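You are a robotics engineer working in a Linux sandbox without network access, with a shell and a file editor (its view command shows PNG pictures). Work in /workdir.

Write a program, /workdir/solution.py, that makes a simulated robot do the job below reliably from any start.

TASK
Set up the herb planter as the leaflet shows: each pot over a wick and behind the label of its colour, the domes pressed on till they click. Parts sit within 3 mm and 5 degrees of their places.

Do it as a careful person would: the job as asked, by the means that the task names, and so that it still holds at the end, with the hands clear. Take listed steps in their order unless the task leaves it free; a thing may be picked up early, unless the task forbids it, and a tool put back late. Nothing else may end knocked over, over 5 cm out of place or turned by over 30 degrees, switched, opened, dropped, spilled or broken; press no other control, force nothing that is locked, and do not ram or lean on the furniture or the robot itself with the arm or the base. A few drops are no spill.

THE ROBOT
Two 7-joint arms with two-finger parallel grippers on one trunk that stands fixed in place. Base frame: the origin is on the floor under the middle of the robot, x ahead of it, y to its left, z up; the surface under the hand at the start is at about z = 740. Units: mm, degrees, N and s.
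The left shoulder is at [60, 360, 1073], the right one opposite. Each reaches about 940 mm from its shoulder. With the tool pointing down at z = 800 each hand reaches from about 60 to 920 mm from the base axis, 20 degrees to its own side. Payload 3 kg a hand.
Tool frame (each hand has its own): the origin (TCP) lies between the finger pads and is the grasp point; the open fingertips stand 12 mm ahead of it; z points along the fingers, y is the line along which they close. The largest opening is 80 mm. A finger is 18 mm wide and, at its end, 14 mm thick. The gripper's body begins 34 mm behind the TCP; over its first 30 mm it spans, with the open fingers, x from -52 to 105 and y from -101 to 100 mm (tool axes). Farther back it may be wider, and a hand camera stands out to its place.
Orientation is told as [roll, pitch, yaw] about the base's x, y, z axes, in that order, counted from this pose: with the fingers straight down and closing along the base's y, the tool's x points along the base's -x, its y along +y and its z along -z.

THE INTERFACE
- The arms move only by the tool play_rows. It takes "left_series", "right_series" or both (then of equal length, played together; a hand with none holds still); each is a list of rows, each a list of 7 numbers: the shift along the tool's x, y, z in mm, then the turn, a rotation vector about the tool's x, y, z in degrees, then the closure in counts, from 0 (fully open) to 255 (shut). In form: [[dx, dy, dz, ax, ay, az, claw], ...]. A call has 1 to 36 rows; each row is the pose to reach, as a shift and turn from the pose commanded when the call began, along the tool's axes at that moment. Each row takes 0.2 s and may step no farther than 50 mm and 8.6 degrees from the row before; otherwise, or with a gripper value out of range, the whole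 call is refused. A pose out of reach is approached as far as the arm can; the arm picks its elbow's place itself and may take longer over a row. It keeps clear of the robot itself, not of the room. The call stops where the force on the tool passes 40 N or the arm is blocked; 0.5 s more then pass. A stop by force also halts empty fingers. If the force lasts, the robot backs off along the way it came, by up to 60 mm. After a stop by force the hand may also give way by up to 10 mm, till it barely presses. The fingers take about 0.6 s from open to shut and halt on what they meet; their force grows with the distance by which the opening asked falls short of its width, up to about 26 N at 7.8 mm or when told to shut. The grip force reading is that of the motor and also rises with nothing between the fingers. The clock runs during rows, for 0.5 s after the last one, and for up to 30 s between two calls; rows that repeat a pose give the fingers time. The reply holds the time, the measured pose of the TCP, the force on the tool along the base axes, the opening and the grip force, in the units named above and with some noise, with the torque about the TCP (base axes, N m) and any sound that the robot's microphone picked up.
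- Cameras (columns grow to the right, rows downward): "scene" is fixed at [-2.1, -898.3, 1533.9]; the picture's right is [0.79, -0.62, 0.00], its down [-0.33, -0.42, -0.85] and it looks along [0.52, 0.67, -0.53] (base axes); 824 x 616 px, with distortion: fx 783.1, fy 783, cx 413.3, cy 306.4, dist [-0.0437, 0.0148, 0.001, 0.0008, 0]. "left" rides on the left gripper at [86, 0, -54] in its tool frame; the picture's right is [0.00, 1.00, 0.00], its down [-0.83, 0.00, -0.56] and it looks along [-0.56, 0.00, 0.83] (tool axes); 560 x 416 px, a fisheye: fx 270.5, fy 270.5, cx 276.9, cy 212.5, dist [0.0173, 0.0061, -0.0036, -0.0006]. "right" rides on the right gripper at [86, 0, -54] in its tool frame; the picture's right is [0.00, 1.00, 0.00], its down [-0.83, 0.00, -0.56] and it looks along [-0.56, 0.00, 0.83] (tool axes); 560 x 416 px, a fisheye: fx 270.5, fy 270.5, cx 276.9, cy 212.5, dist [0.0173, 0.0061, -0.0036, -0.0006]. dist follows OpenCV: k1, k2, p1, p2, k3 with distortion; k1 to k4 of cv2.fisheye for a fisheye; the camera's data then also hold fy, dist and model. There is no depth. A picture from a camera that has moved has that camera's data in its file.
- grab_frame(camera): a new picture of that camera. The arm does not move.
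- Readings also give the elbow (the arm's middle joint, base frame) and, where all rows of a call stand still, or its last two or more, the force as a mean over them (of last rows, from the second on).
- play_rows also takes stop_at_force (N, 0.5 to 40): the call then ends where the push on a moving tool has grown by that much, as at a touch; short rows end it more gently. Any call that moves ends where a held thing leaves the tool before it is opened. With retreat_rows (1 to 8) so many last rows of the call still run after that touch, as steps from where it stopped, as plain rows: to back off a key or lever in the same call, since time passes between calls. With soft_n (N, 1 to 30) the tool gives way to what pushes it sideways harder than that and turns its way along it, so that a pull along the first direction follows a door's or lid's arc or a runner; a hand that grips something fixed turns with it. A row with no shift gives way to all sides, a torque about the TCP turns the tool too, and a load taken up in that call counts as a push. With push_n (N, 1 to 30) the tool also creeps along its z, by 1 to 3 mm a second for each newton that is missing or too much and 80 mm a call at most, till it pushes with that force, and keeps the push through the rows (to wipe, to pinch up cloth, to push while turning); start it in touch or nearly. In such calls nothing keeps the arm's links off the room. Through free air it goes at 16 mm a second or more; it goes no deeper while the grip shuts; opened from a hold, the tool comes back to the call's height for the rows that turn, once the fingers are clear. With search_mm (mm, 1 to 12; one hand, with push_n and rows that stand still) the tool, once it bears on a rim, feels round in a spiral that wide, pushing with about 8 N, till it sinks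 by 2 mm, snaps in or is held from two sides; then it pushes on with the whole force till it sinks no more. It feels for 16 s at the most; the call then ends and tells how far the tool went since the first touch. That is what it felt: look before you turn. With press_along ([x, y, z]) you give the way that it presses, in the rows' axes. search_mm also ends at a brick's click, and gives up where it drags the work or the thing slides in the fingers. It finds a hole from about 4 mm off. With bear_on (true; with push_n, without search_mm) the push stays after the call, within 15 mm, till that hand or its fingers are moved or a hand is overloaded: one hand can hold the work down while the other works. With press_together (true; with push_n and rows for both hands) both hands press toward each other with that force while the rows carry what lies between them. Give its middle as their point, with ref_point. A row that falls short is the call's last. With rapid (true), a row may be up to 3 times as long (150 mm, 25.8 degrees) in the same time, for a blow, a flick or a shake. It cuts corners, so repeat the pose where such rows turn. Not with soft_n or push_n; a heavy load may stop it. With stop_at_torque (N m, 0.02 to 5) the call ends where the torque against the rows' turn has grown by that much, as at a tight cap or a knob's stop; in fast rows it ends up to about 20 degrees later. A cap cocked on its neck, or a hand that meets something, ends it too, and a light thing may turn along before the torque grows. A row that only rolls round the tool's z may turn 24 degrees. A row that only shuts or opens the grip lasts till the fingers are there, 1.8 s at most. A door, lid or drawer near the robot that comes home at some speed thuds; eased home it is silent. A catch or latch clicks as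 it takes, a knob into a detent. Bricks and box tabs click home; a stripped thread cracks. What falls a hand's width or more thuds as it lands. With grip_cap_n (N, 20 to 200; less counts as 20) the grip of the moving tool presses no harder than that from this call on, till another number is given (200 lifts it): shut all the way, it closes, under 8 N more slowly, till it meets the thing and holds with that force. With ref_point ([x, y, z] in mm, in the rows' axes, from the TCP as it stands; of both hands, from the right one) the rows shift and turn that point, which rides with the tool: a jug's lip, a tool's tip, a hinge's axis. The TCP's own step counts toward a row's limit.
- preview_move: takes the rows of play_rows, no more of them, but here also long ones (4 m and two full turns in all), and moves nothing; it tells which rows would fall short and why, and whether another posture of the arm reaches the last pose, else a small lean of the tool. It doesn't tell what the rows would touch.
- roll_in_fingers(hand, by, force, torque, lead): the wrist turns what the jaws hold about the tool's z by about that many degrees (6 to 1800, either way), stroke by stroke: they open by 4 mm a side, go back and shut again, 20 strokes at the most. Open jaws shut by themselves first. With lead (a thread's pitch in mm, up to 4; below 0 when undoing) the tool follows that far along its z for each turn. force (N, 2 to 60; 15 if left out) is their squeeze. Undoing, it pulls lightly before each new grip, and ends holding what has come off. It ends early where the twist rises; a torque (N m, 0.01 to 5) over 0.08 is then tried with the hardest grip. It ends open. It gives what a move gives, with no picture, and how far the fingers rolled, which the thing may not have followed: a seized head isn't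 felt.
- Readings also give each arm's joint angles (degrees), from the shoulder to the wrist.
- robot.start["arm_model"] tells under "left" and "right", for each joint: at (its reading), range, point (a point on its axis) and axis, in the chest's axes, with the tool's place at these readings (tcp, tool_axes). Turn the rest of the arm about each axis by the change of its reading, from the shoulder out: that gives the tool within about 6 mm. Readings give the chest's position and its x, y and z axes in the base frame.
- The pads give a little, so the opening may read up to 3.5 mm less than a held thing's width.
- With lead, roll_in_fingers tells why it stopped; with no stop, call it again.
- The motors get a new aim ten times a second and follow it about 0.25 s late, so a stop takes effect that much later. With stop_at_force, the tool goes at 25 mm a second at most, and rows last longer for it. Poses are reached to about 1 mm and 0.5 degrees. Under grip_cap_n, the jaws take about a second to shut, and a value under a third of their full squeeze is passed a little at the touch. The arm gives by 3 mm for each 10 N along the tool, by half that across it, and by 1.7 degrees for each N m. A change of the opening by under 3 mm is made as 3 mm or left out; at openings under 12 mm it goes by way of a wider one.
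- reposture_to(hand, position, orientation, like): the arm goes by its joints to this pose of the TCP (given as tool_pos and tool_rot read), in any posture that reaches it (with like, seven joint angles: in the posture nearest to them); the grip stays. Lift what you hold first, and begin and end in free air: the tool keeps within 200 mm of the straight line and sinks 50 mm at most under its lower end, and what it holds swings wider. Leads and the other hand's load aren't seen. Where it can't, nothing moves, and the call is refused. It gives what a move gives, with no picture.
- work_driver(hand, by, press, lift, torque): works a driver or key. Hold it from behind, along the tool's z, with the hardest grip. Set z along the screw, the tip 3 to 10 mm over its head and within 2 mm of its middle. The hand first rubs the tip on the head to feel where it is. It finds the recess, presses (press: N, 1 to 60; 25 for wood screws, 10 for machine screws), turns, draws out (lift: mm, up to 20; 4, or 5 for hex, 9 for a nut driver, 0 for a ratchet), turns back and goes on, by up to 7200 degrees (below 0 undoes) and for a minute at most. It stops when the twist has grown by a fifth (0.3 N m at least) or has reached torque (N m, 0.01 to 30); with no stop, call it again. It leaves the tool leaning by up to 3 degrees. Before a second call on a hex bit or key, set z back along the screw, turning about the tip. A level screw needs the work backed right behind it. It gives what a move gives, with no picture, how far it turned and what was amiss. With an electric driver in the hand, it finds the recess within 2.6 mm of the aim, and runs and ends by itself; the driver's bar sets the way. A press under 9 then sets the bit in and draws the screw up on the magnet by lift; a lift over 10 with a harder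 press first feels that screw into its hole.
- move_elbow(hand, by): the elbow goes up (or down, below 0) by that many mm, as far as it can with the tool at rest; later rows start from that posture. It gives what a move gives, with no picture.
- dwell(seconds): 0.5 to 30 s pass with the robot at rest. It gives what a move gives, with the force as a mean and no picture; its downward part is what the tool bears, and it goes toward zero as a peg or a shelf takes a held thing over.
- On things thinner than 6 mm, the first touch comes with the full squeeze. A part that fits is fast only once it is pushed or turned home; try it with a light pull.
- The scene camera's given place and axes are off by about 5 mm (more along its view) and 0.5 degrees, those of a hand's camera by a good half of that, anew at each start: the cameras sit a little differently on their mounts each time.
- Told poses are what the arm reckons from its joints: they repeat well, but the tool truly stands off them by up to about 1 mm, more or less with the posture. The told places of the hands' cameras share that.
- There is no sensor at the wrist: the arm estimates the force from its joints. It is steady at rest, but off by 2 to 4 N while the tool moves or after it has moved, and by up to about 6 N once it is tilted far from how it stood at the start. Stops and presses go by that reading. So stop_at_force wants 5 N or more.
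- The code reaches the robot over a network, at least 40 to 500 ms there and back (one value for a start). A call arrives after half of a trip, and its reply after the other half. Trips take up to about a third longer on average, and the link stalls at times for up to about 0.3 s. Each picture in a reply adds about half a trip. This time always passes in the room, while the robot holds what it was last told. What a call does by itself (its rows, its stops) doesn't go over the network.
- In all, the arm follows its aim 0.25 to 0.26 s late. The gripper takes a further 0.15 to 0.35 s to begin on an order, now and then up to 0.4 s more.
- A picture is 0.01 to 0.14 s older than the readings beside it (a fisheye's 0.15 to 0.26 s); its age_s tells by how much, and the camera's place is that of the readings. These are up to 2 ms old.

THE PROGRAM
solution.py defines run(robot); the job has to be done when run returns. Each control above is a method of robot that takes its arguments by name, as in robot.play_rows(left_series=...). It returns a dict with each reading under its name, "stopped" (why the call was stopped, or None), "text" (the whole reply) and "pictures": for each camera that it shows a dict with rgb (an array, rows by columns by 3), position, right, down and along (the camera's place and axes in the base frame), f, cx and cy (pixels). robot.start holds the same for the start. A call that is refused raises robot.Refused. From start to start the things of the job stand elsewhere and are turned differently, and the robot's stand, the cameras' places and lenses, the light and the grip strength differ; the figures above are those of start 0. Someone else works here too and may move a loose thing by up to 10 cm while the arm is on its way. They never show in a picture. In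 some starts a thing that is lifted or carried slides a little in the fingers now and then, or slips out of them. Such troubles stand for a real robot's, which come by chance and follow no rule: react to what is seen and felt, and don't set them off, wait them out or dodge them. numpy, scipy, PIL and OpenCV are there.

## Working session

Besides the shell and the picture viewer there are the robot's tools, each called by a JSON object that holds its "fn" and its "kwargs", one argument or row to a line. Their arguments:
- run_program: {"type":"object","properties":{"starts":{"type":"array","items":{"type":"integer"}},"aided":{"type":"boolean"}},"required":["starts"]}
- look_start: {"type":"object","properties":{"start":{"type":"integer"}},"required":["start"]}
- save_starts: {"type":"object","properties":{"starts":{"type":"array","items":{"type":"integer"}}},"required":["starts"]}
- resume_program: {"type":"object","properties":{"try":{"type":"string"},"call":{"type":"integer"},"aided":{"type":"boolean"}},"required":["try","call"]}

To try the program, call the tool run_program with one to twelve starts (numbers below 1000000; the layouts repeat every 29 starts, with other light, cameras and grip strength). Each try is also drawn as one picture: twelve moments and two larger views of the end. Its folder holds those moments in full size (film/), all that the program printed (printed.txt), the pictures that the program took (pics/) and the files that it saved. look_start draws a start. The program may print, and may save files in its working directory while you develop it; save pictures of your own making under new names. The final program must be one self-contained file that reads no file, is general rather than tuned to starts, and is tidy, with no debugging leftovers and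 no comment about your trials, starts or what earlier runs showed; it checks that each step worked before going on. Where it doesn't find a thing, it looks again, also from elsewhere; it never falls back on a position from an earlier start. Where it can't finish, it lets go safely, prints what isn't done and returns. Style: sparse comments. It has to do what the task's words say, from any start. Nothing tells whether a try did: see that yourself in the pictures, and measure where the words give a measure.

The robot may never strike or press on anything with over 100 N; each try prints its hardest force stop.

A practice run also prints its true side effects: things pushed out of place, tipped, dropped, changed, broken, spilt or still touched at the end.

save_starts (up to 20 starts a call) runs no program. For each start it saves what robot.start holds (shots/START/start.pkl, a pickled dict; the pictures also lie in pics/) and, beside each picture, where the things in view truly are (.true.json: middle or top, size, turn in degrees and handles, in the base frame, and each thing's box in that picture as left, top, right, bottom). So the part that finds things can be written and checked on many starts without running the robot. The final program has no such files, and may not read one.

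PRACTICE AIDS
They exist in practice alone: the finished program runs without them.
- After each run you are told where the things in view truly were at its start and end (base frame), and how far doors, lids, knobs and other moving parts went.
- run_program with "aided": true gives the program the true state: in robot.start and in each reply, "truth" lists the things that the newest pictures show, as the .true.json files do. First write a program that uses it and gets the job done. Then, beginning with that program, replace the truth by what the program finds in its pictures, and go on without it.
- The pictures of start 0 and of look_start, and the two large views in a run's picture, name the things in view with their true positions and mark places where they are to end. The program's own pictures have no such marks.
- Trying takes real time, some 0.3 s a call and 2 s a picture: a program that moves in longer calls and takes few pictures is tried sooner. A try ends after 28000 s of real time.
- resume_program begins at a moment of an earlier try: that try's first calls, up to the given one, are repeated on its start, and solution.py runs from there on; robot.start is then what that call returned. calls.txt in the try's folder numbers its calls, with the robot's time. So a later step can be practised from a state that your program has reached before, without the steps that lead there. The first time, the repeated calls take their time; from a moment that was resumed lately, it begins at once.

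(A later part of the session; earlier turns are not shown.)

View /workdir/runs/015_start45/film.png

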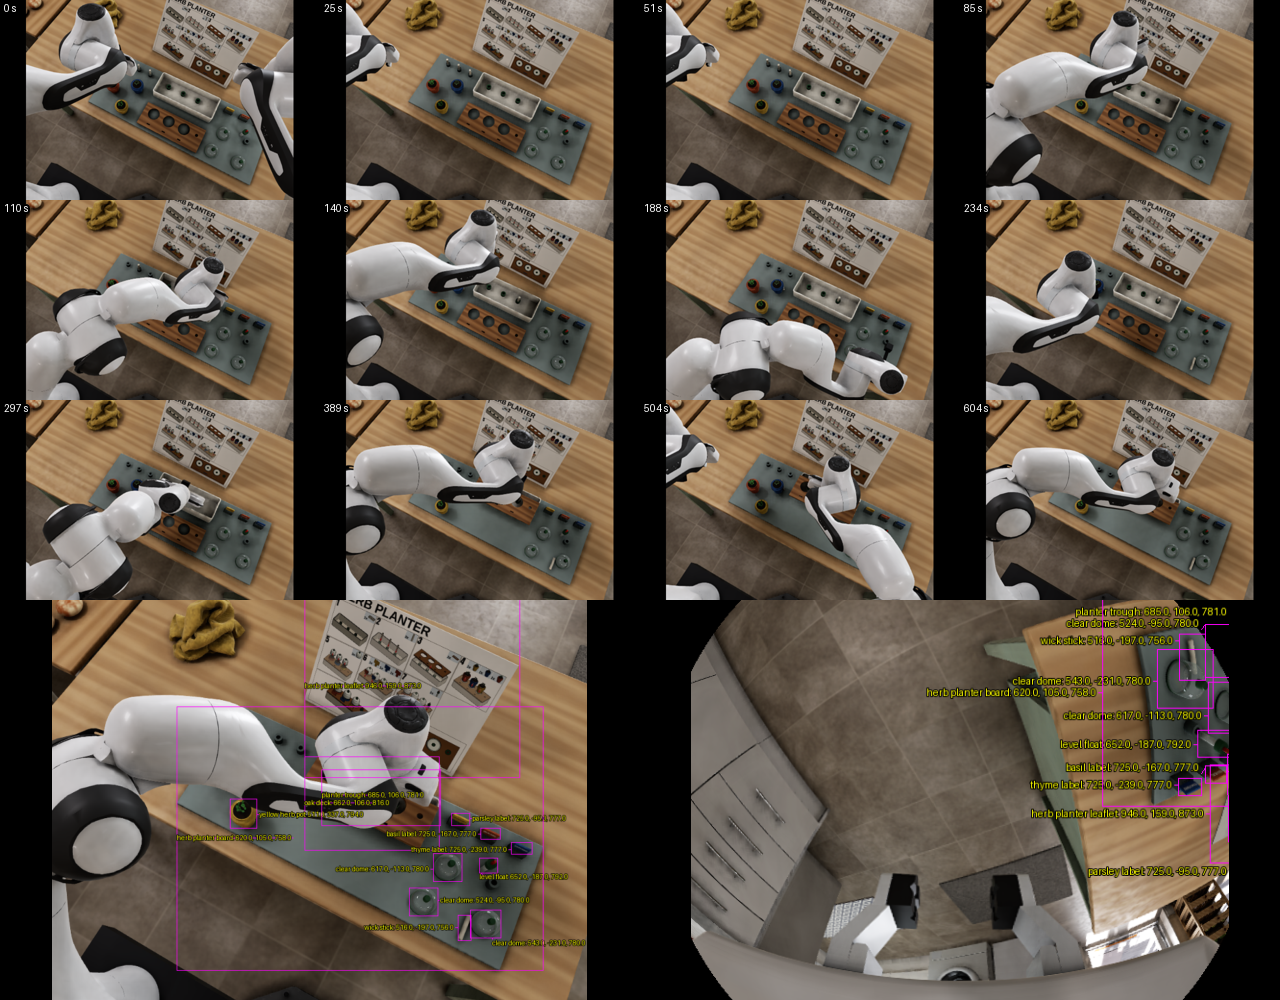

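```bash
cd /workdir; wc dev/src/*.py; cat dev/src/10_model.py
```

```text
  305  1636 12587 dev/src/10_model.py
  232  1528 12535 dev/src/20_vision.py
   92   486  3918 dev/src/30_arm.py
  254  1610 13881 dev/src/35_scene.py
  107   703  5416 dev/src/40_plan.py
  396  2127 19293 dev/src/50_job.py
 1386  8090 67630 total
"""Sets up the herb planter in the leaflet's order: wicks, deck, pots, domes, labels, float.

Lengths are in mm, angles in degrees. Poses are 4 x 4 matrices. A hand's frame lies along
the base's axes when its fingers point down; a thing's frame has its origin at its foot.
"""
from contextlib import suppress
from dataclasses import dataclass, replace
from itertools import chain, product

import cv2
import numpy as np
from numpy.linalg import inv, norm
from scipy.ndimage import gaussian_filter1d
from scipy.optimize import least_squares
from scipy.spatial.transform import Rotation

UP = np.array([0.0, 0.0, 1.0])


# ---------------------------------------------------------------- poses and solids

def pose(x=0, y=0, z=0, yaw=0, lean=0, roll=0):
    m = np.eye(4)
    m[:3, :3] = Rotation.from_euler("xyz", [roll, -lean, yaw], degrees=True).as_matrix()
    m[:3, 3] = x, y, z
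    return m


def coords(m):
    roll, pitch, yaw = Rotation.from_matrix(m[:3, :3]).as_euler("xyz", degrees=True)
    return np.array([*m[:3, 3], yaw, -pitch, roll])


def nudge(step):
    """The pose made of a shift and a rotation vector."""
    m = pose(*step[:3])
    m[:3, :3] = Rotation.from_rotvec(step[3:], degrees=True).as_matrix()
    return m


def step_of(m):
    return np.r_[m[:3, 3], Rotation.from_matrix(m[:3, :3]).as_rotvec(degrees=True)]


def carry(m, points):
    return points @ m[:3, :3].T + m[:3, 3]


def raised(m, height):
    return pose(z=height) @ m


def angle(a, b):
    return np.degrees(np.arccos(np.clip(a @ b, -1, 1)))


def spread(low, high, pitch):
    return np.linspace(low, high, int(np.ceil((high - low) / pitch)) + 1)


def midpoints(length, pitch):
    count = max(2, int(length / pitch))
    return (np.arange(count)[:, None] + 0.5) / count


def stacked(pairs):
    return [np.vstack(column) for column in zip(*pairs)]


class Solid:
    """Solids with a tone are matched in pictures, "plain" ones only hide, "glass" ones do neither."""

    def distance(self, points):
        result = self.bulk(points)
        for cut in self.cuts:
            result = np.maximum(result, -cut.bulk(points))
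        return result

    def edges(self, eye, pitch):
        """Points on the edges seen from eye, with tangents that have the solid on their left."""
        found = self.outline(eye, pitch)
        for cut in self.cuts if eye[2] > self.high else ():
            points, tangents = cut.rim(self.high, pitch)
            found.append((points, -tangents))
        return stacked(found)


class Round(Solid):
    """An upright cylinder or cut cone."""

    def __init__(self, radius, low, high, tone=None, top=None, at=(0, 0), cuts=()):
        self.radii, self.at = (radius, top or radius), np.array([*at, 0.0])
        self.low, self.high, self.tone, self.cuts = low, high, tone, cuts

    def bulk(self, p):
        radius = np.interp(p[..., 2], (self.low, self.high), self.radii)
        side = np.hypot(p[..., 0] - self.at[0], p[..., 1] - self.at[1]) - radius
        end = np.maximum(self.low - p[..., 2], p[..., 2] - self.high)
        return np.where((side > 0) & (end > 0), np.hypot(side, end), np.maximum(side, end))

    def rim(self, z, pitch):
        radius = np.interp(z, (self.low, self.high), self.radii)
        turn = 2 * np.pi * midpoints(max(2 * np.pi * radius, 12 * pitch), pitch)
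        out = np.hstack([np.cos(turn), np.sin(turn), 0 * turn])
        return self.at + z * UP + radius * out, np.cross(UP, out)

    def skin(self, pitch):
        return np.vstack([self.rim(z, pitch)[0] for z in spread(self.low, self.high, pitch)])

    def outline(self, eye, pitch):
        slope = (self.radii[1] - self.radii[0]) / (self.high - self.low)
        found = []
        for z, facing in ((self.low, -1), (self.high, 1)):
            points, tangents = self.rim(z, pitch)
            cap = np.sign(facing * (eye[2] - z))
            keep = cap * ((eye - points) * (np.cross(tangents, UP) - slope * UP)).sum(1) < 0
            found.append((points[keep], cap * facing * tangents[keep]))
        sight = eye - self.at
        ratio = (self.radii[0] + slope * (sight[2] - self.low)) / (norm(sight[:2]) + 1e-9)
        for way in (-1, 1) if abs(ratio) < 1 else ():
            turn = np.arctan2(sight[1], sight[0]) + way * np.arccos(ratio)
            out = np.array([np.cos(turn), np.sin(turn), 0])
            run = (self.high - self.low) * (UP + slope * out)
            points = self.at + self.low * UP + self.radii[0] * out + midpoints(norm(run), pitch) * run
            found.append((points, np.tile(way * run / norm(run), (len(points), 1))))
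        return found


class Box(Solid):
    """Each of x, y and z is a pair of bounds or half a width."""
    FACES = np.vstack([np.eye(3), -np.eye(3)])

    def __init__(self, x, y, z, tone=None, cuts=()):
        self.bounds = np.array([b if np.ndim(b) else (-b, b) for b in (x, y, z)], float)
        self.middle, self.half = self.bounds.mean(1), np.ptp(self.bounds, axis=1) / 2
        self.high, self.tone, self.cuts = self.bounds[2, 1], tone, cuts

    def bulk(self, p):
        out = np.abs(p - self.middle) - self.half
        return norm(np.maximum(out, 0), axis=-1) + np.minimum(out.max(-1), 0)

    def skin(self, pitch):
        grid = np.stack(np.meshgrid(*(spread(*b, pitch) for b in self.bounds)), -1).reshape(-1, 3)
        return grid[self.bulk(grid) > -1e-6]

    def edge(self, seen, hidden, pitch):
        along = np.cross(seen, hidden)
        run = (np.abs(along) @ self.half) * along
        points = self.middle + (seen + hidden) * self.half + (2 * midpoints(2 * norm(run), pitch) - 1) * run
        return points, np.tile(along, (len(points), 1))

    def rim(self, z, pitch):
        points, tangents = stacked(self.edge(UP, side, pitch) for side in self.FACES if not side[2])
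        return points + (z - self.high) * UP, tangents

    def outline(self, eye, pitch):
        seen = self.FACES @ (eye - self.middle) > np.abs(self.FACES) @ self.half
        return [self.edge(a, b, pitch) for a in self.FACES[seen] for b in self.FACES[~seen] if not a @ b]


@dataclass
class Grip:
    point: tuple
    width: float    # opening while it holds
    opening: float  # opening on approach


@dataclass
class Shape:
    solids: list
    grips: tuple = ()        # the preferred one first
    tilts: tuple = ()        # how it may lie after a fall, the steadiest way first
    spins: bool = False      # round about its z
    stands: float = None     # the tilt up to which it comes to stand when let go
    twin: np.ndarray = None  # a turn that leaves it as it was
    least: float = 0.42      # the least match of its edges at which it counts as seen

    def __post_init__(self):
        self.skin = np.vstack([solid.skin(8) for solid in self.solids])
        self.hull = Box(*np.stack([self.skin.min(0), self.skin.max(0)], 1))

    def distance(self, points, through=None):
        return np.min([solid.distance(points) for solid in self.solids if solid.tone != through], 0)


@dataclass(eq=False)
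class Thing:
    kind: str
    shape: Shape
    colour: str = ""
    seat: "Seat" = None
    local: np.ndarray = None  # its pose in its seat, or in the base frame; none while it is lost

    def __str__(self):
        return f"{self.colour} {self.kind}".strip()

    @property
    def pose(self):
        return self.seat.pose @ self.local if self.seat else self.local

    @pose.setter
    def pose(self, place):
        self.local = inv(self.seat.pose) @ place if self.seat else place

    def place(self, place, seat=None):
        self.seat = seat
        self.pose = place

    def at(self, place):
        return replace(self, seat=None, local=place)

    @property
    def middle(self):
        return carry(self.pose, self.shape.hull.middle)

    @property
    def foot(self):
        return carry(self.pose, self.shape.skin)[:, 2].min()

    @property
    def upright(self):
        return self.pose[2, 2] > 0.995

    def distance(self, points, horizon, through=None):
        local = carry(inv(self.pose), points)
        near = (np.abs(local - self.shape.hull.middle) < self.shape.hull.half + horizon).all(-1)
        result = np.full(near.shape, float(horizon))
        if near.any():
            result[near] = np.minimum(self.shape.distance(local[near], through), horizon)
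        return result


@dataclass(eq=False)
class Seat:
    kind: str
    base: Thing
    offset: np.ndarray
    depth: float = 0  # how far a part enters it; none for a bare spot
    colour: str = ""

    def __str__(self):
        return f"{self.kind} of the {self.colour} row" if self.colour else self.kind

    @property
    def pose(self):
        return self.base.pose @ self.offset

    def takes(self, part):
        return part.kind == self.kind and part.colour in ("", self.colour)


# ---------------------------------------------------------------- the kit

STEPS = "wick", "deck", "pot", "dome", "label", "float"
TABLE = 740
ROWS = {"orange": 95, "blue": 20, "yellow": -55}
ROW_X, SLOT_X, FLOAT_AT = 15, -38, (15, -116)
BOARD_HEIGHT, RIM_HEIGHT, DECK_HEIGHT, LIP_HEIGHT = 11, 60, 14.8, 6.9
WICK_HOLDERS = [(35, y) for y in (205, 267, 329)]
LABEL_HOLDERS = [(35, y) for y in (-200, -272, -344)]
FLOAT_HOLDER = (-60, -320)

BOARD = Shape([Box((-220, 80), 400, (-BOARD_HEIGHT, 0), "plain")]
              + [Round(10, 0, 18, "pale", at=at, cuts=[Round(5.4, 0, 99, at=at)]) for at in WICK_HOLDERS]
              + [Box((x - 8, x + 8), (y - 20, y + 20), (0, 25), "pale", [Box((x - 2.3, x + 2.3), (y - 7.6, y + 7.6), 99)])
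                 for x, y in LABEL_HOLDERS]
              + [Round(11.4, 0, 25, "pale", at=FLOAT_HOLDER, cuts=[Round(6.5, 0, 99, at=FLOAT_HOLDER)])])
TROUGH = Shape([Box(54.7, 144.7, (3.5, RIM_HEIGHT - 0.4), "white", [Box(50.2, 140.4, (5, 99))])]
               + [Round(10.6, 5, 22.2, "green", at=(ROW_X, y)) for y in ROWS.values()])
LEAFLET = Shape([Box((0, 0.2), 210, (0, 297), "white"), Box((-0.2, 0), (-190, -3), (12, 83), "oak"),
                 Box((1, 170), 210, (0, 297), "glass")])
DECK_CUTS = ([Round(26.3, -20, 99, at=(ROW_X, y)) for y in ROWS.values()] + [Round(6.5, -20, 99, at=FLOAT_AT)]
             + [Box((SLOT_X - 2.3, SLOT_X + 2.3), (y - 7.6, y + 7.6), (-20, 99)) for y in ROWS.values()])
DECK = Shape([Box(54.8, 144.8, (LIP_HEIGHT + 0.3, DECK_HEIGHT), "oak", DECK_CUTS),
              Box(50, 140, (0, LIP_HEIGHT), "plain", DECK_CUTS)],
             [Grip((ROW_X, y, 18), 22, 34) for y in (-17.5, 57.5)], (35, 50), stands=0, least=0.55)
WICK = Shape([Round(5, 1.2, 53.8, "white"), Round(3, 0, 55, "glass")],
             [Grip((0, 0, z), 10, 30) for z in (47, 34)], (90, 68), True, twin=pose(z=55, lean=180), least=0.55)
POTS = {colour: Shape([Round(19.8, 0, 42, colour, top=25), Round(28.9, 42, 58, colour),
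                       Round(23.8, 58, 64, colour, top=22.5, cuts=[Round(20.2, 63, 99)]), Round(16, 64, 86, "plain")],
                      [Grip((0, 0, 59), 57, 72), Grip((0, 0, 50), 57, 72), Grip((0, 0, 22), 46, 60)], (78,), True, 18)
        for colour in ROWS}
DOME = Shape([Round(28.2, 0.5, 1.7, "moss", cuts=[Round(23.4, -9, 99)]), Round(27, 0, 30, "glass"),
              Round(27, 30, 44, "glass", top=14), Round(6.7, 44.5, 57.7, "green")],
             [Grip((0, 0, 59), 13, 36), Grip((0, 0, 20), 53, 68)], (133, 90), True, 35, least=0.31)
LABELS = {colour: Shape([Box(1.8, 17.8, (22, 46), colour), Box(1.8, 6.7, (6, 22), colour), Box(1.8, 2.2, (0, 6), colour)],
                        [Grip((0, 0, 41), 35.5, 50), Grip((0, 0, 34), 35.5, 50), Grip((0, 0, 9), 13.5, 28)],
                        (90, 60, 120), twin=pose(yaw=180)) for colour in ROWS}
FLOAT = Shape([Round(6.1, 2, 50, "pale"), Round(10.8, 50, 64, "green"), Round(3.3, 64, 80.6, "red"),
               Round(3, 0, 82, "glass")],
              [Grip((0, 0, 66.5), 21, 38), Grip((0, 0, 37), 11.5, 26), Grip((0, 0, 20), 11.5, 26)], (84,), True)


def hand_boxes(opening):
    """The fingers, then the gripper's body, its camera and the wrist, in the hand's frame."""
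    inner = opening / 2
    fingers = [Box(9, sorted((way * (inner + near), way * (inner + far))), z)
               for way in (-1, 1) for near, far, z in ((0, 14, (-12, 8)), (0, 20, (8, 21)), (4, 26, (21, 34)))]
    return fingers + [Box(19, 102, (34, 60)), Box(28, 102, (60, 100)), Box((19, 53), 21, (45, 88)),
                      Box((-111, -75), 14, (47, 86)), Box((-75, -28), 8, (62, 86)), Box(48, 48, (100, 250))]


def hand_skin(opening):
    boxes = hand_boxes(opening)
    return np.vstack([box.skin(pitch) for box, pitch in zip(boxes, [7] * 6 + [9, 16, 11, 10, 16, 32])])
```

```bash
cd /workdir; cat dev/src/30_arm.py dev/src/35_scene.py
```

```text
# ---------------------------------------------------------------- moving the arms

class Trouble(Exception):
    """A step did not work; it may be tried anew."""


class Arm:
    TOOL_AXES = np.array([-1, 1, -1] * 2)
    REACH = 704

    def __init__(self, robot, name):
        self.robot, self.name = robot, name
        self.side = 1 if name == "left" else -1
        self.shoulder = np.add(robot.start["chest position"], [60, 360 * self.side, 0])
        self.opening = 80
        self.lens = np.eye(4)
        self.set_white(robot.start["pictures"][name]["rgb"][-20:-4, 200:-200])  # the gripper's housing
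        self.load = self.hold = self.width = None
        self.clicked = self.slipped = False
        self.misses = []  # poses at which a step went wrong
        self.read(robot.start)
        self.aim = self.pose

    def read(self, reply):
        roll, pitch, yaw = reply[self.name + "_tool_rot"]
        self.pose = pose(*reply[self.name + "_tool_pos"], yaw, -pitch, roll)
        self.gap = reply[self.name + "_opening"]
        self.stopped = reply["stopped"] or ""
        self.slipped |= "left the tool" in self.stopped
        self.clicked |= any(sound in str(reply.get("heard")) for sound in ("snap", "click"))

    def set_white(self, pixels):
        white = np.median(pixels.reshape(-1, 3), 0) + 1
        self.balance = white.mean() / white

    @property
    def holds(self):
        return self.load is not None and not self.slipped and abs(self.gap - self.width) < 4

    def wrist(self, m):
        flange = m[:3, 3] + 207 * m[:3, 2]
        inward = (self.shoulder - flange) @ m[:3, :2] @ m[:3, :2].T
        return flange + 88 * inward / norm(inward)

    def stretch(self, m):
        return norm(self.wrist(m) - self.shoulder)

    def bearing(self, m):
        return np.degrees(np.arctan2(*(m[:3, 3] - self.shoulder)[1::-1]))

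    def twist(self, m):
        """The hand's yaw against the arm's bearing, within the wrist's travel."""
        middle = -45 * self.side
        return (np.degrees(np.arctan2(-m[0, 1], m[1, 1])) - self.bearing(m) - middle + 180) % 360 + middle - 180

    def between(self, start, goal, pace, turn=7):
        """Evenly spaced poses after start, up to goal, that turn the way the wrist can."""
        a, b = coords(start), coords(goal)
        for c, m in ((a, start), (b, goal)):
            c[3] += 360 * round((self.bearing(m) + self.twist(m) - c[3]) / 360)
        count = int(max(norm((b - a)[:3]) / pace, norm((b - a)[3:]) / turn)) + 1
        return [pose(*(a + (b - a) * k / count)) for k in range(1, count + 1)]

    def rows(self, path):
        claw = round((80 - self.opening) * 255 / 80)
        return {self.name + "_series": [[*map(float, step_of(inv(self.aim) @ m) * self.TOOL_AXES), claw] for m in path]}

    def play(self, path, touch=None):
        """Follows the path, up to a touch of that force if one is given; tells whether it ran to its end."""
        options = {"stop_at_force": touch} if touch else {}
        for k in range(0, len(path), 22):
            leg = path[k:k + 22]
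            try:
                self.read(self.robot.play_rows(**self.rows(leg), **options))
            except self.robot.Refused as refusal:
                raise Trouble(f"a move was refused ({refusal})") from refusal
            miss = np.zeros(6) if touch else step_of(inv(leg[-1]) @ self.pose)
            if self.stopped or norm(miss[:3]) > 6 or norm(miss[3:]) > 3:
                self.aim = self.pose
                return False
            # Rows count from the pose last commanded, which is only known through the readings.
            self.aim = leg[-1] @ nudge(0.6 * miss)
        return True

    def go(self, goal, pace=40, touch=None):
        return self.play(self.between(self.aim, goal, pace) + [goal], touch)

    def set_opening(self, opening):
        self.opening = opening
        self.play([self.aim] * 3, touch=40)


# ---------------------------------------------------------------- knowing where things are

def resting(shape, tilt):
    """The pose of a shape that rests with that tilt on z = 0, its middle over the origin."""
    tipped = pose(lean=-tilt)
    return pose(*-carry(tipped, shape.hull.middle)[:2], -carry(tipped, shape.skin)[:, 2].min()) @ tipped


class Scene:
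    def __init__(self, robot):
        self.robot = robot
        self.arms = [Arm(robot, "left"), Arm(robot, "right")]
        self.trough, self.board = Thing("trough", TROUGH), Thing("board", BOARD)
        self.leaflet, self.deck = Thing("leaflet", LEAFLET), Thing("deck", DECK)
        pots = {colour: Thing("pot", POTS[colour], colour) for colour in ROWS}
        self.parts = [*(Thing("wick", WICK) for _ in ROWS), self.deck, *pots.values(),
                      *(Thing("dome", DOME) for _ in ROWS),
                      *(Thing("label", LABELS[colour], colour) for colour in ROWS), Thing("float", FLOAT)]
        self.holders = [*(Seat("wick", self.board, pose(*at), 18) for at in WICK_HOLDERS),
                        *(Seat("label", self.board, pose(*at, 3), 22) for at in LABEL_HOLDERS),
                        Seat("float", self.board, pose(*FLOAT_HOLDER), 25)]
        rows = list(ROWS.items())
        self.seats = [*(Seat("wick", self.trough, pose(ROW_X, y, 6), 16, c) for c, y in rows[::-1]),
                      Seat("deck", self.trough, pose(z=RIM_HEIGHT - LIP_HEIGHT), LIP_HEIGHT),
                      *(Seat("pot", self.deck, pose(ROW_X, y, DECK_HEIGHT - 42), 42, c) for c, y in rows[::-1]),
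                      *(Seat("dome", pots[c], pose(z=58), 6, c) for c in ROWS),
                      *(Seat("label", self.deck, pose(SLOT_X, y, DECK_HEIGHT - 22), 22, c) for c, y in rows),
                      Seat("float", self.deck, pose(*FLOAT_AT, DECK_HEIGHT - 50), 50)]
        self.likely = set(self.holders)  # seats in which a lost part may be
        self.pressed = set()             # seats whose part was pressed home
        self.last_seen = None            # where a part was lost

    @property
    def level(self):
        return self.board.pose[2, 3]

    @property
    def table(self):
        return self.level - BOARD_HEIGHT

    @property
    def lost(self):
        return [part for part in self.parts if part.pose is None]

    def lose(self, part):
        self.last_seen = part.middle
        self.likely.update(seat for seat in self.seats if seat.kind == part.kind != "wick")
        part.place(None)

    def others(self, *leave):
        things = [self.board, self.trough, self.leaflet, *self.parts]
        return [thing for thing in things if thing.pose is not None and thing not in leave]

    def loose(self, *leave):
        return [part for part in self.parts if part.pose is not None and not part.seat and part not in leave]

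    def occupant(self, seat):
        return next((part for part in self.parts if part.seat is seat), None)

    def look(self, arm):
        if arm.load:
            arm.load.pose = arm.pose @ arm.hold
        return View(self.robot.grab_frame(camera=arm.name)["pictures"][arm.name], arm)

    def fit(self, view, thing, sigma, frame=None, within=np.inf, **options):
        frame = pose(*thing.middle) if frame is None else frame
        return adjust([view], [Guess(thing, frame, sigma, within)], self.others(thing), **options)

    def floors(self, thing):
        """The heights of the table and of the level tops on it, each with the thing that it belongs to."""
        tops = (self.board, 0), (self.trough, 5), (self.trough, RIM_HEIGHT), (self.deck, DECK_HEIGHT)
        return [(self.table, None)] + [(base.pose[2, 3] + height, base) for base, height in tops
                                                      if base in self.others(thing)]

    def borne(self, thing, floor, base):
        """Whether that floor lies bare under the thing's middle."""
        point = np.array([[*thing.middle[:2], floor]])
        covered = any(other.distance(point + 4 * UP, 9) < 0 for _, other in self.floors(thing) if other)
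        return not covered and (base is None or base.shape.hull.bulk(carry(inv(base.pose), point)) < 7)

    def match_loose(self, view, thing, reach):
        """Fits a thing that stands or lies free, starting from its present pose."""
        thing.pose = settle(view, thing, self.others(thing), reach)[1]
        tilt = 1.5 if thing is self.deck else 0.1
        turn = 0.01 if thing.shape.spins and thing.upright else 8
        score = self.fit(view, thing, (5, 5, 6, tilt, tilt, turn), reaches=(5, 3, 2))
        free, best = thing.at(thing.pose), (0 if thing.upright else score - 0.15, thing.pose)
        sight = free.middle - view.camera[:3, 3]
        for floor, base in self.floors(thing):
            thing.pose = pose(*sight * (floor - free.foot) / min(sight[2], -20)) @ free.pose
            if abs(floor - free.foot) < 25 and self.borne(thing, floor, base):
                score = self.fit(view, thing, (5, 5, 0.05, tilt, tilt, turn), reaches=(2.5, 1.5))
                best = (score, thing.pose) if score > best[0] else best
        score, thing.pose = best
        return score

    def match_fallen(self, view, part, views):
        """Fits a part that lies on a floor; with more views of it, also one that leans on something."""
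        score, others = self.match_loose(view, part, 12), self.others(part)
        more = [other for other in views if other is not view and score > 0.2
                and norm(other.camera[:3, 3] - part.middle) < 450 and other.shows(part, others)]
        if not more:
            return score - 0.25
        guess = Guess(part, pose(*part.middle), (2, 2, 0.05, 0.1, 0.1, 3))
        score, lying = adjust([view, *more], [guess], others, reaches=(3, 1.5)), part.pose
        self.fit(view, part, (5, 5, 6, 10, 10, 10), reaches=(6, 3, 2))
        sight = part.middle - view.camera[:3, 3]
        part.pose = settle(more[0], part, others, 28, np.outer([1, 0], sight / norm(sight)))[1]
        guess = Guess(part, pose(*part.middle), (4, 4, 4, 10, 10, 10))
        leaning = adjust([view, *more], [guess], others, reaches=(7, 5, 3, 2, 1.5)) - 0.06
        if leaning > score and part.foot > self.table - 3:
            return leaning
        part.pose = lying
        return score

    def match_seated(self, view, thing):
        thing.pose = thing.seat.pose
        thing.pose = settle(view, thing, self.others(thing), 5)[1]
        tilt, turn = (0.5, 0.01) if thing.shape.spins else (0.2, 1)
        return self.fit(view, thing, (1.5, 1.5, 0.1, tilt, tilt, turn), thing.pose, reaches=(2.5, 2, 1.5))

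    def confirm(self, view, thing):
        """Tells whether the thing is still there, and refines its pose."""
        before = thing.pose
        score = self.match_seated(view, thing) if thing.seat else self.match_loose(view, thing, 16)
        if score < thing.shape.least:
            thing.pose = before
        return score >= thing.shape.least

    def distinct(self, thing):
        """Whether the thing's pose leaves room for all that is already known."""
        core = carry(thing.pose, thing.shape.skin)
        margins = {id(thing.shape): 2, id(LEAFLET): 20}
        return all(np.mean(other.distance(core, 21) < margins.get(id(other.shape), -3)) < 0.25
                   for other in self.others(thing, self.board, thing.seat and thing.seat.base))

    def best_of(self, thing, trials):
        """Leaves the thing where the best of the trials found it, else as it was; tells whether one did."""
        best = thing.shape.least, thing.pose, thing.seat
        for score in trials:
            if score > best[0] and self.distinct(thing):
                best = score, thing.pose, thing.seat
                if score > 0.7:
                    break
        thing.place(*best[1:])
        return best[0] > thing.shape.least

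    def by_tone(self, view, part, rest, yaws):
        x, y = self.board.pose[0, 3], view.hand[1, 3]
        return sightings(view, part, rest, yaws, ((x - 330, x + 230), (y - 400, y + 400)), 10)

    def by_outline(self, view, part, rest, yaws):
        tiles = self.last_seen[:2] + list(product((-100, 0, 100), repeat=2))
        matches = [settle(view, part.at(pose(*tile, yaw=yaw) @ rest), [], 50) for tile, yaw in product(tiles, yaws)]
        return [place for _, place in sorted(matches, key=lambda match: -match[0])]

    def guesses(self, search, view, part, tilt=0, floor=0):
        """Puts the part at one place after another where the search finds a hint of it."""
        yaws = [0] if part.shape.spins and not tilt else range(0, 360, 3 if part is self.deck else 15)
        tried = []
        for place in search(view, part, raised(resting(part.shape, tilt), self.level + floor), yaws):
            part.place(place)
            fresh = all(norm(step_of(inv(other) @ place)) > 25 for other in tried)
            if len(tried) < 6 and fresh and self.distinct(part) and view.shows(part, self.others(part)):
                tried.append(place)
                yield place

    def spot(self, view, part):
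        """Seeks a part in the seats of its kind, and standing free."""
        def trials():
            for seat in self.holders + self.seats:
                if seat.kind == part.kind and seat in self.likely and self.occupant(seat) in (None, part):
                    part.place(seat.pose, seat)
                    yield self.match_seated(view, part)
            for _ in self.guesses(self.by_tone, view, part) if part.kind not in ("wick", "label") else ():
                yield self.match_loose(view, part, 12) - 0.12
        return self.best_of(part, trials())

    def spot_fallen(self, views, part):
        """Seeks a part that may have come to rest in any way, on the board or on the trough."""
        def trials():
            searches = [self.by_tone] + [self.by_outline] * (self.last_seen is not None and part is not self.deck)
            for search, floor, view, tilt in product(searches, (0, RIM_HEIGHT + 4), views, (*part.shape.tilts, 0)):
                for _ in self.guesses(search, view, part, tilt, floor):
                    yield self.match_fallen(view, part, views)
        return self.best_of(part, trials())

    def spot_trough(self, view):
        def trials():
            region = (350, 1000), (-450, 450)
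            starts = sightings(view, self.trough, pose(z=self.level), range(-45, 46, 3), region, 3)
            # Its sockets also match when it is taken to stand a row farther along.
            for start, along in product([self.board.pose] + starts, (0, -75, 75)):
                self.trough.pose = settle(view, self.trough.at(start @ pose(y=along)), [], 12)[1]
                yield self.fit(view, self.trough, (5, 5, 2, 0.01, 0.01, 3), reaches=(6, 3, 2))
        return self.best_of(self.trough, trials())

    def spot_leaflet(self, view):
        """Seeks the leaflet, which leans back behind the board."""
        def trials():
            starts = [self.board.pose @ pose(140, y, -BOARD_HEIGHT, yaw, -27)
                      for y in (-60, 60) for yaw in range(-21, 22, 3)]
            matches = [settle(view, self.leaflet.at(start), self.others(self.leaflet), 75) for start in starts]
            for _, self.leaflet.pose in sorted(matches, key=lambda match: -match[0])[:3]:
                foot = pose(*self.leaflet.pose[:3, 3])
                yield self.fit(view, self.leaflet, (9, 9, 0.1, 0.01, 0.5, 3), foot, reaches=(7, 4, 2))
        return self.best_of(self.leaflet, trials())

    def balance(self, view):
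        """Sets the camera's white by the trough."""
        at = view.index(view.project(carry(self.trough.pose, Box(45, 135, (59, 60)).skin(5))))
        if view.free[at].sum() > 100:
            view.arm.set_white(view.picture["rgb"][at][view.free[at]])
            view.develop()

    def calibrate(self, arm, views):
        """Finds how the camera sits on its hand from views of the trough and the deck."""
        def fit(height, reaches):
            guesses = [Guess(self.trough, self.trough.pose, (6, 6, height, 0.01, 0.01, 1))]
            if self.deck.pose is not None:
                guesses.append(Guess(self.deck, self.deck.pose, (6, 6, 2, 0.5, 0.5, 1)))
            return adjust(views, guesses, [], lens=arm, reaches=reaches) > TROUGH.least

        agree = fit(3, (7, 4, 3))
        # The table's stated height is finer than what the pictures tell, unless they clearly differ.
        excess = self.trough.pose[2, 3] - TABLE - BOARD_HEIGHT
        if abs(excess) < 6:
            self.trough.pose = raised(self.trough.pose, -excess)
        return agree and fit(0.01, (4, 3, 2, 1.5))

    def check_hold(self, view, measured):
        """Measures how the part lies in the fingers; an earlier measurement stands unless the part has slid."""
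        part = view.arm.load
        expected, sigma = part.pose, (0.7, 0.3, 0.5, 0.3, 1, 0.01 if part.shape.spins else 0.5)

        def trials():
            if measured:
                yield self.fit(view, part, [0.01] * 6, reaches=[2])
            yield self.fit(view, part, sigma, view.hand, reaches=(7, 4, 2)) - 0.15 * measured
            part.pose = settle(view, part.at(expected), self.others(part), 10, view.hand[:3, 1:3].T)[1]
            yield self.fit(view, part, sigma, view.hand, reaches=(7, 4, 2)) - 0.15
        self.best_of(part, trials())
        view.arm.hold = inv(view.hand) @ part.pose

    def sight_seat(self, view, seat):
        """Refines the pose of what a seat belongs to, unless the deck in the hand hides it."""
        if view.arm.load is self.deck:
            return
        base, before = seat.base, seat.base.pose
        turn, within = (0.5, np.inf) if seat.kind == "deck" else (0.05, 65)
        if self.fit(view, base, (1.5, 1.5, 0.02, 0.01, 0.01, turn), seat.pose, within, reaches=(5, 3, 2)) < 0.35:
            base.pose = before
```

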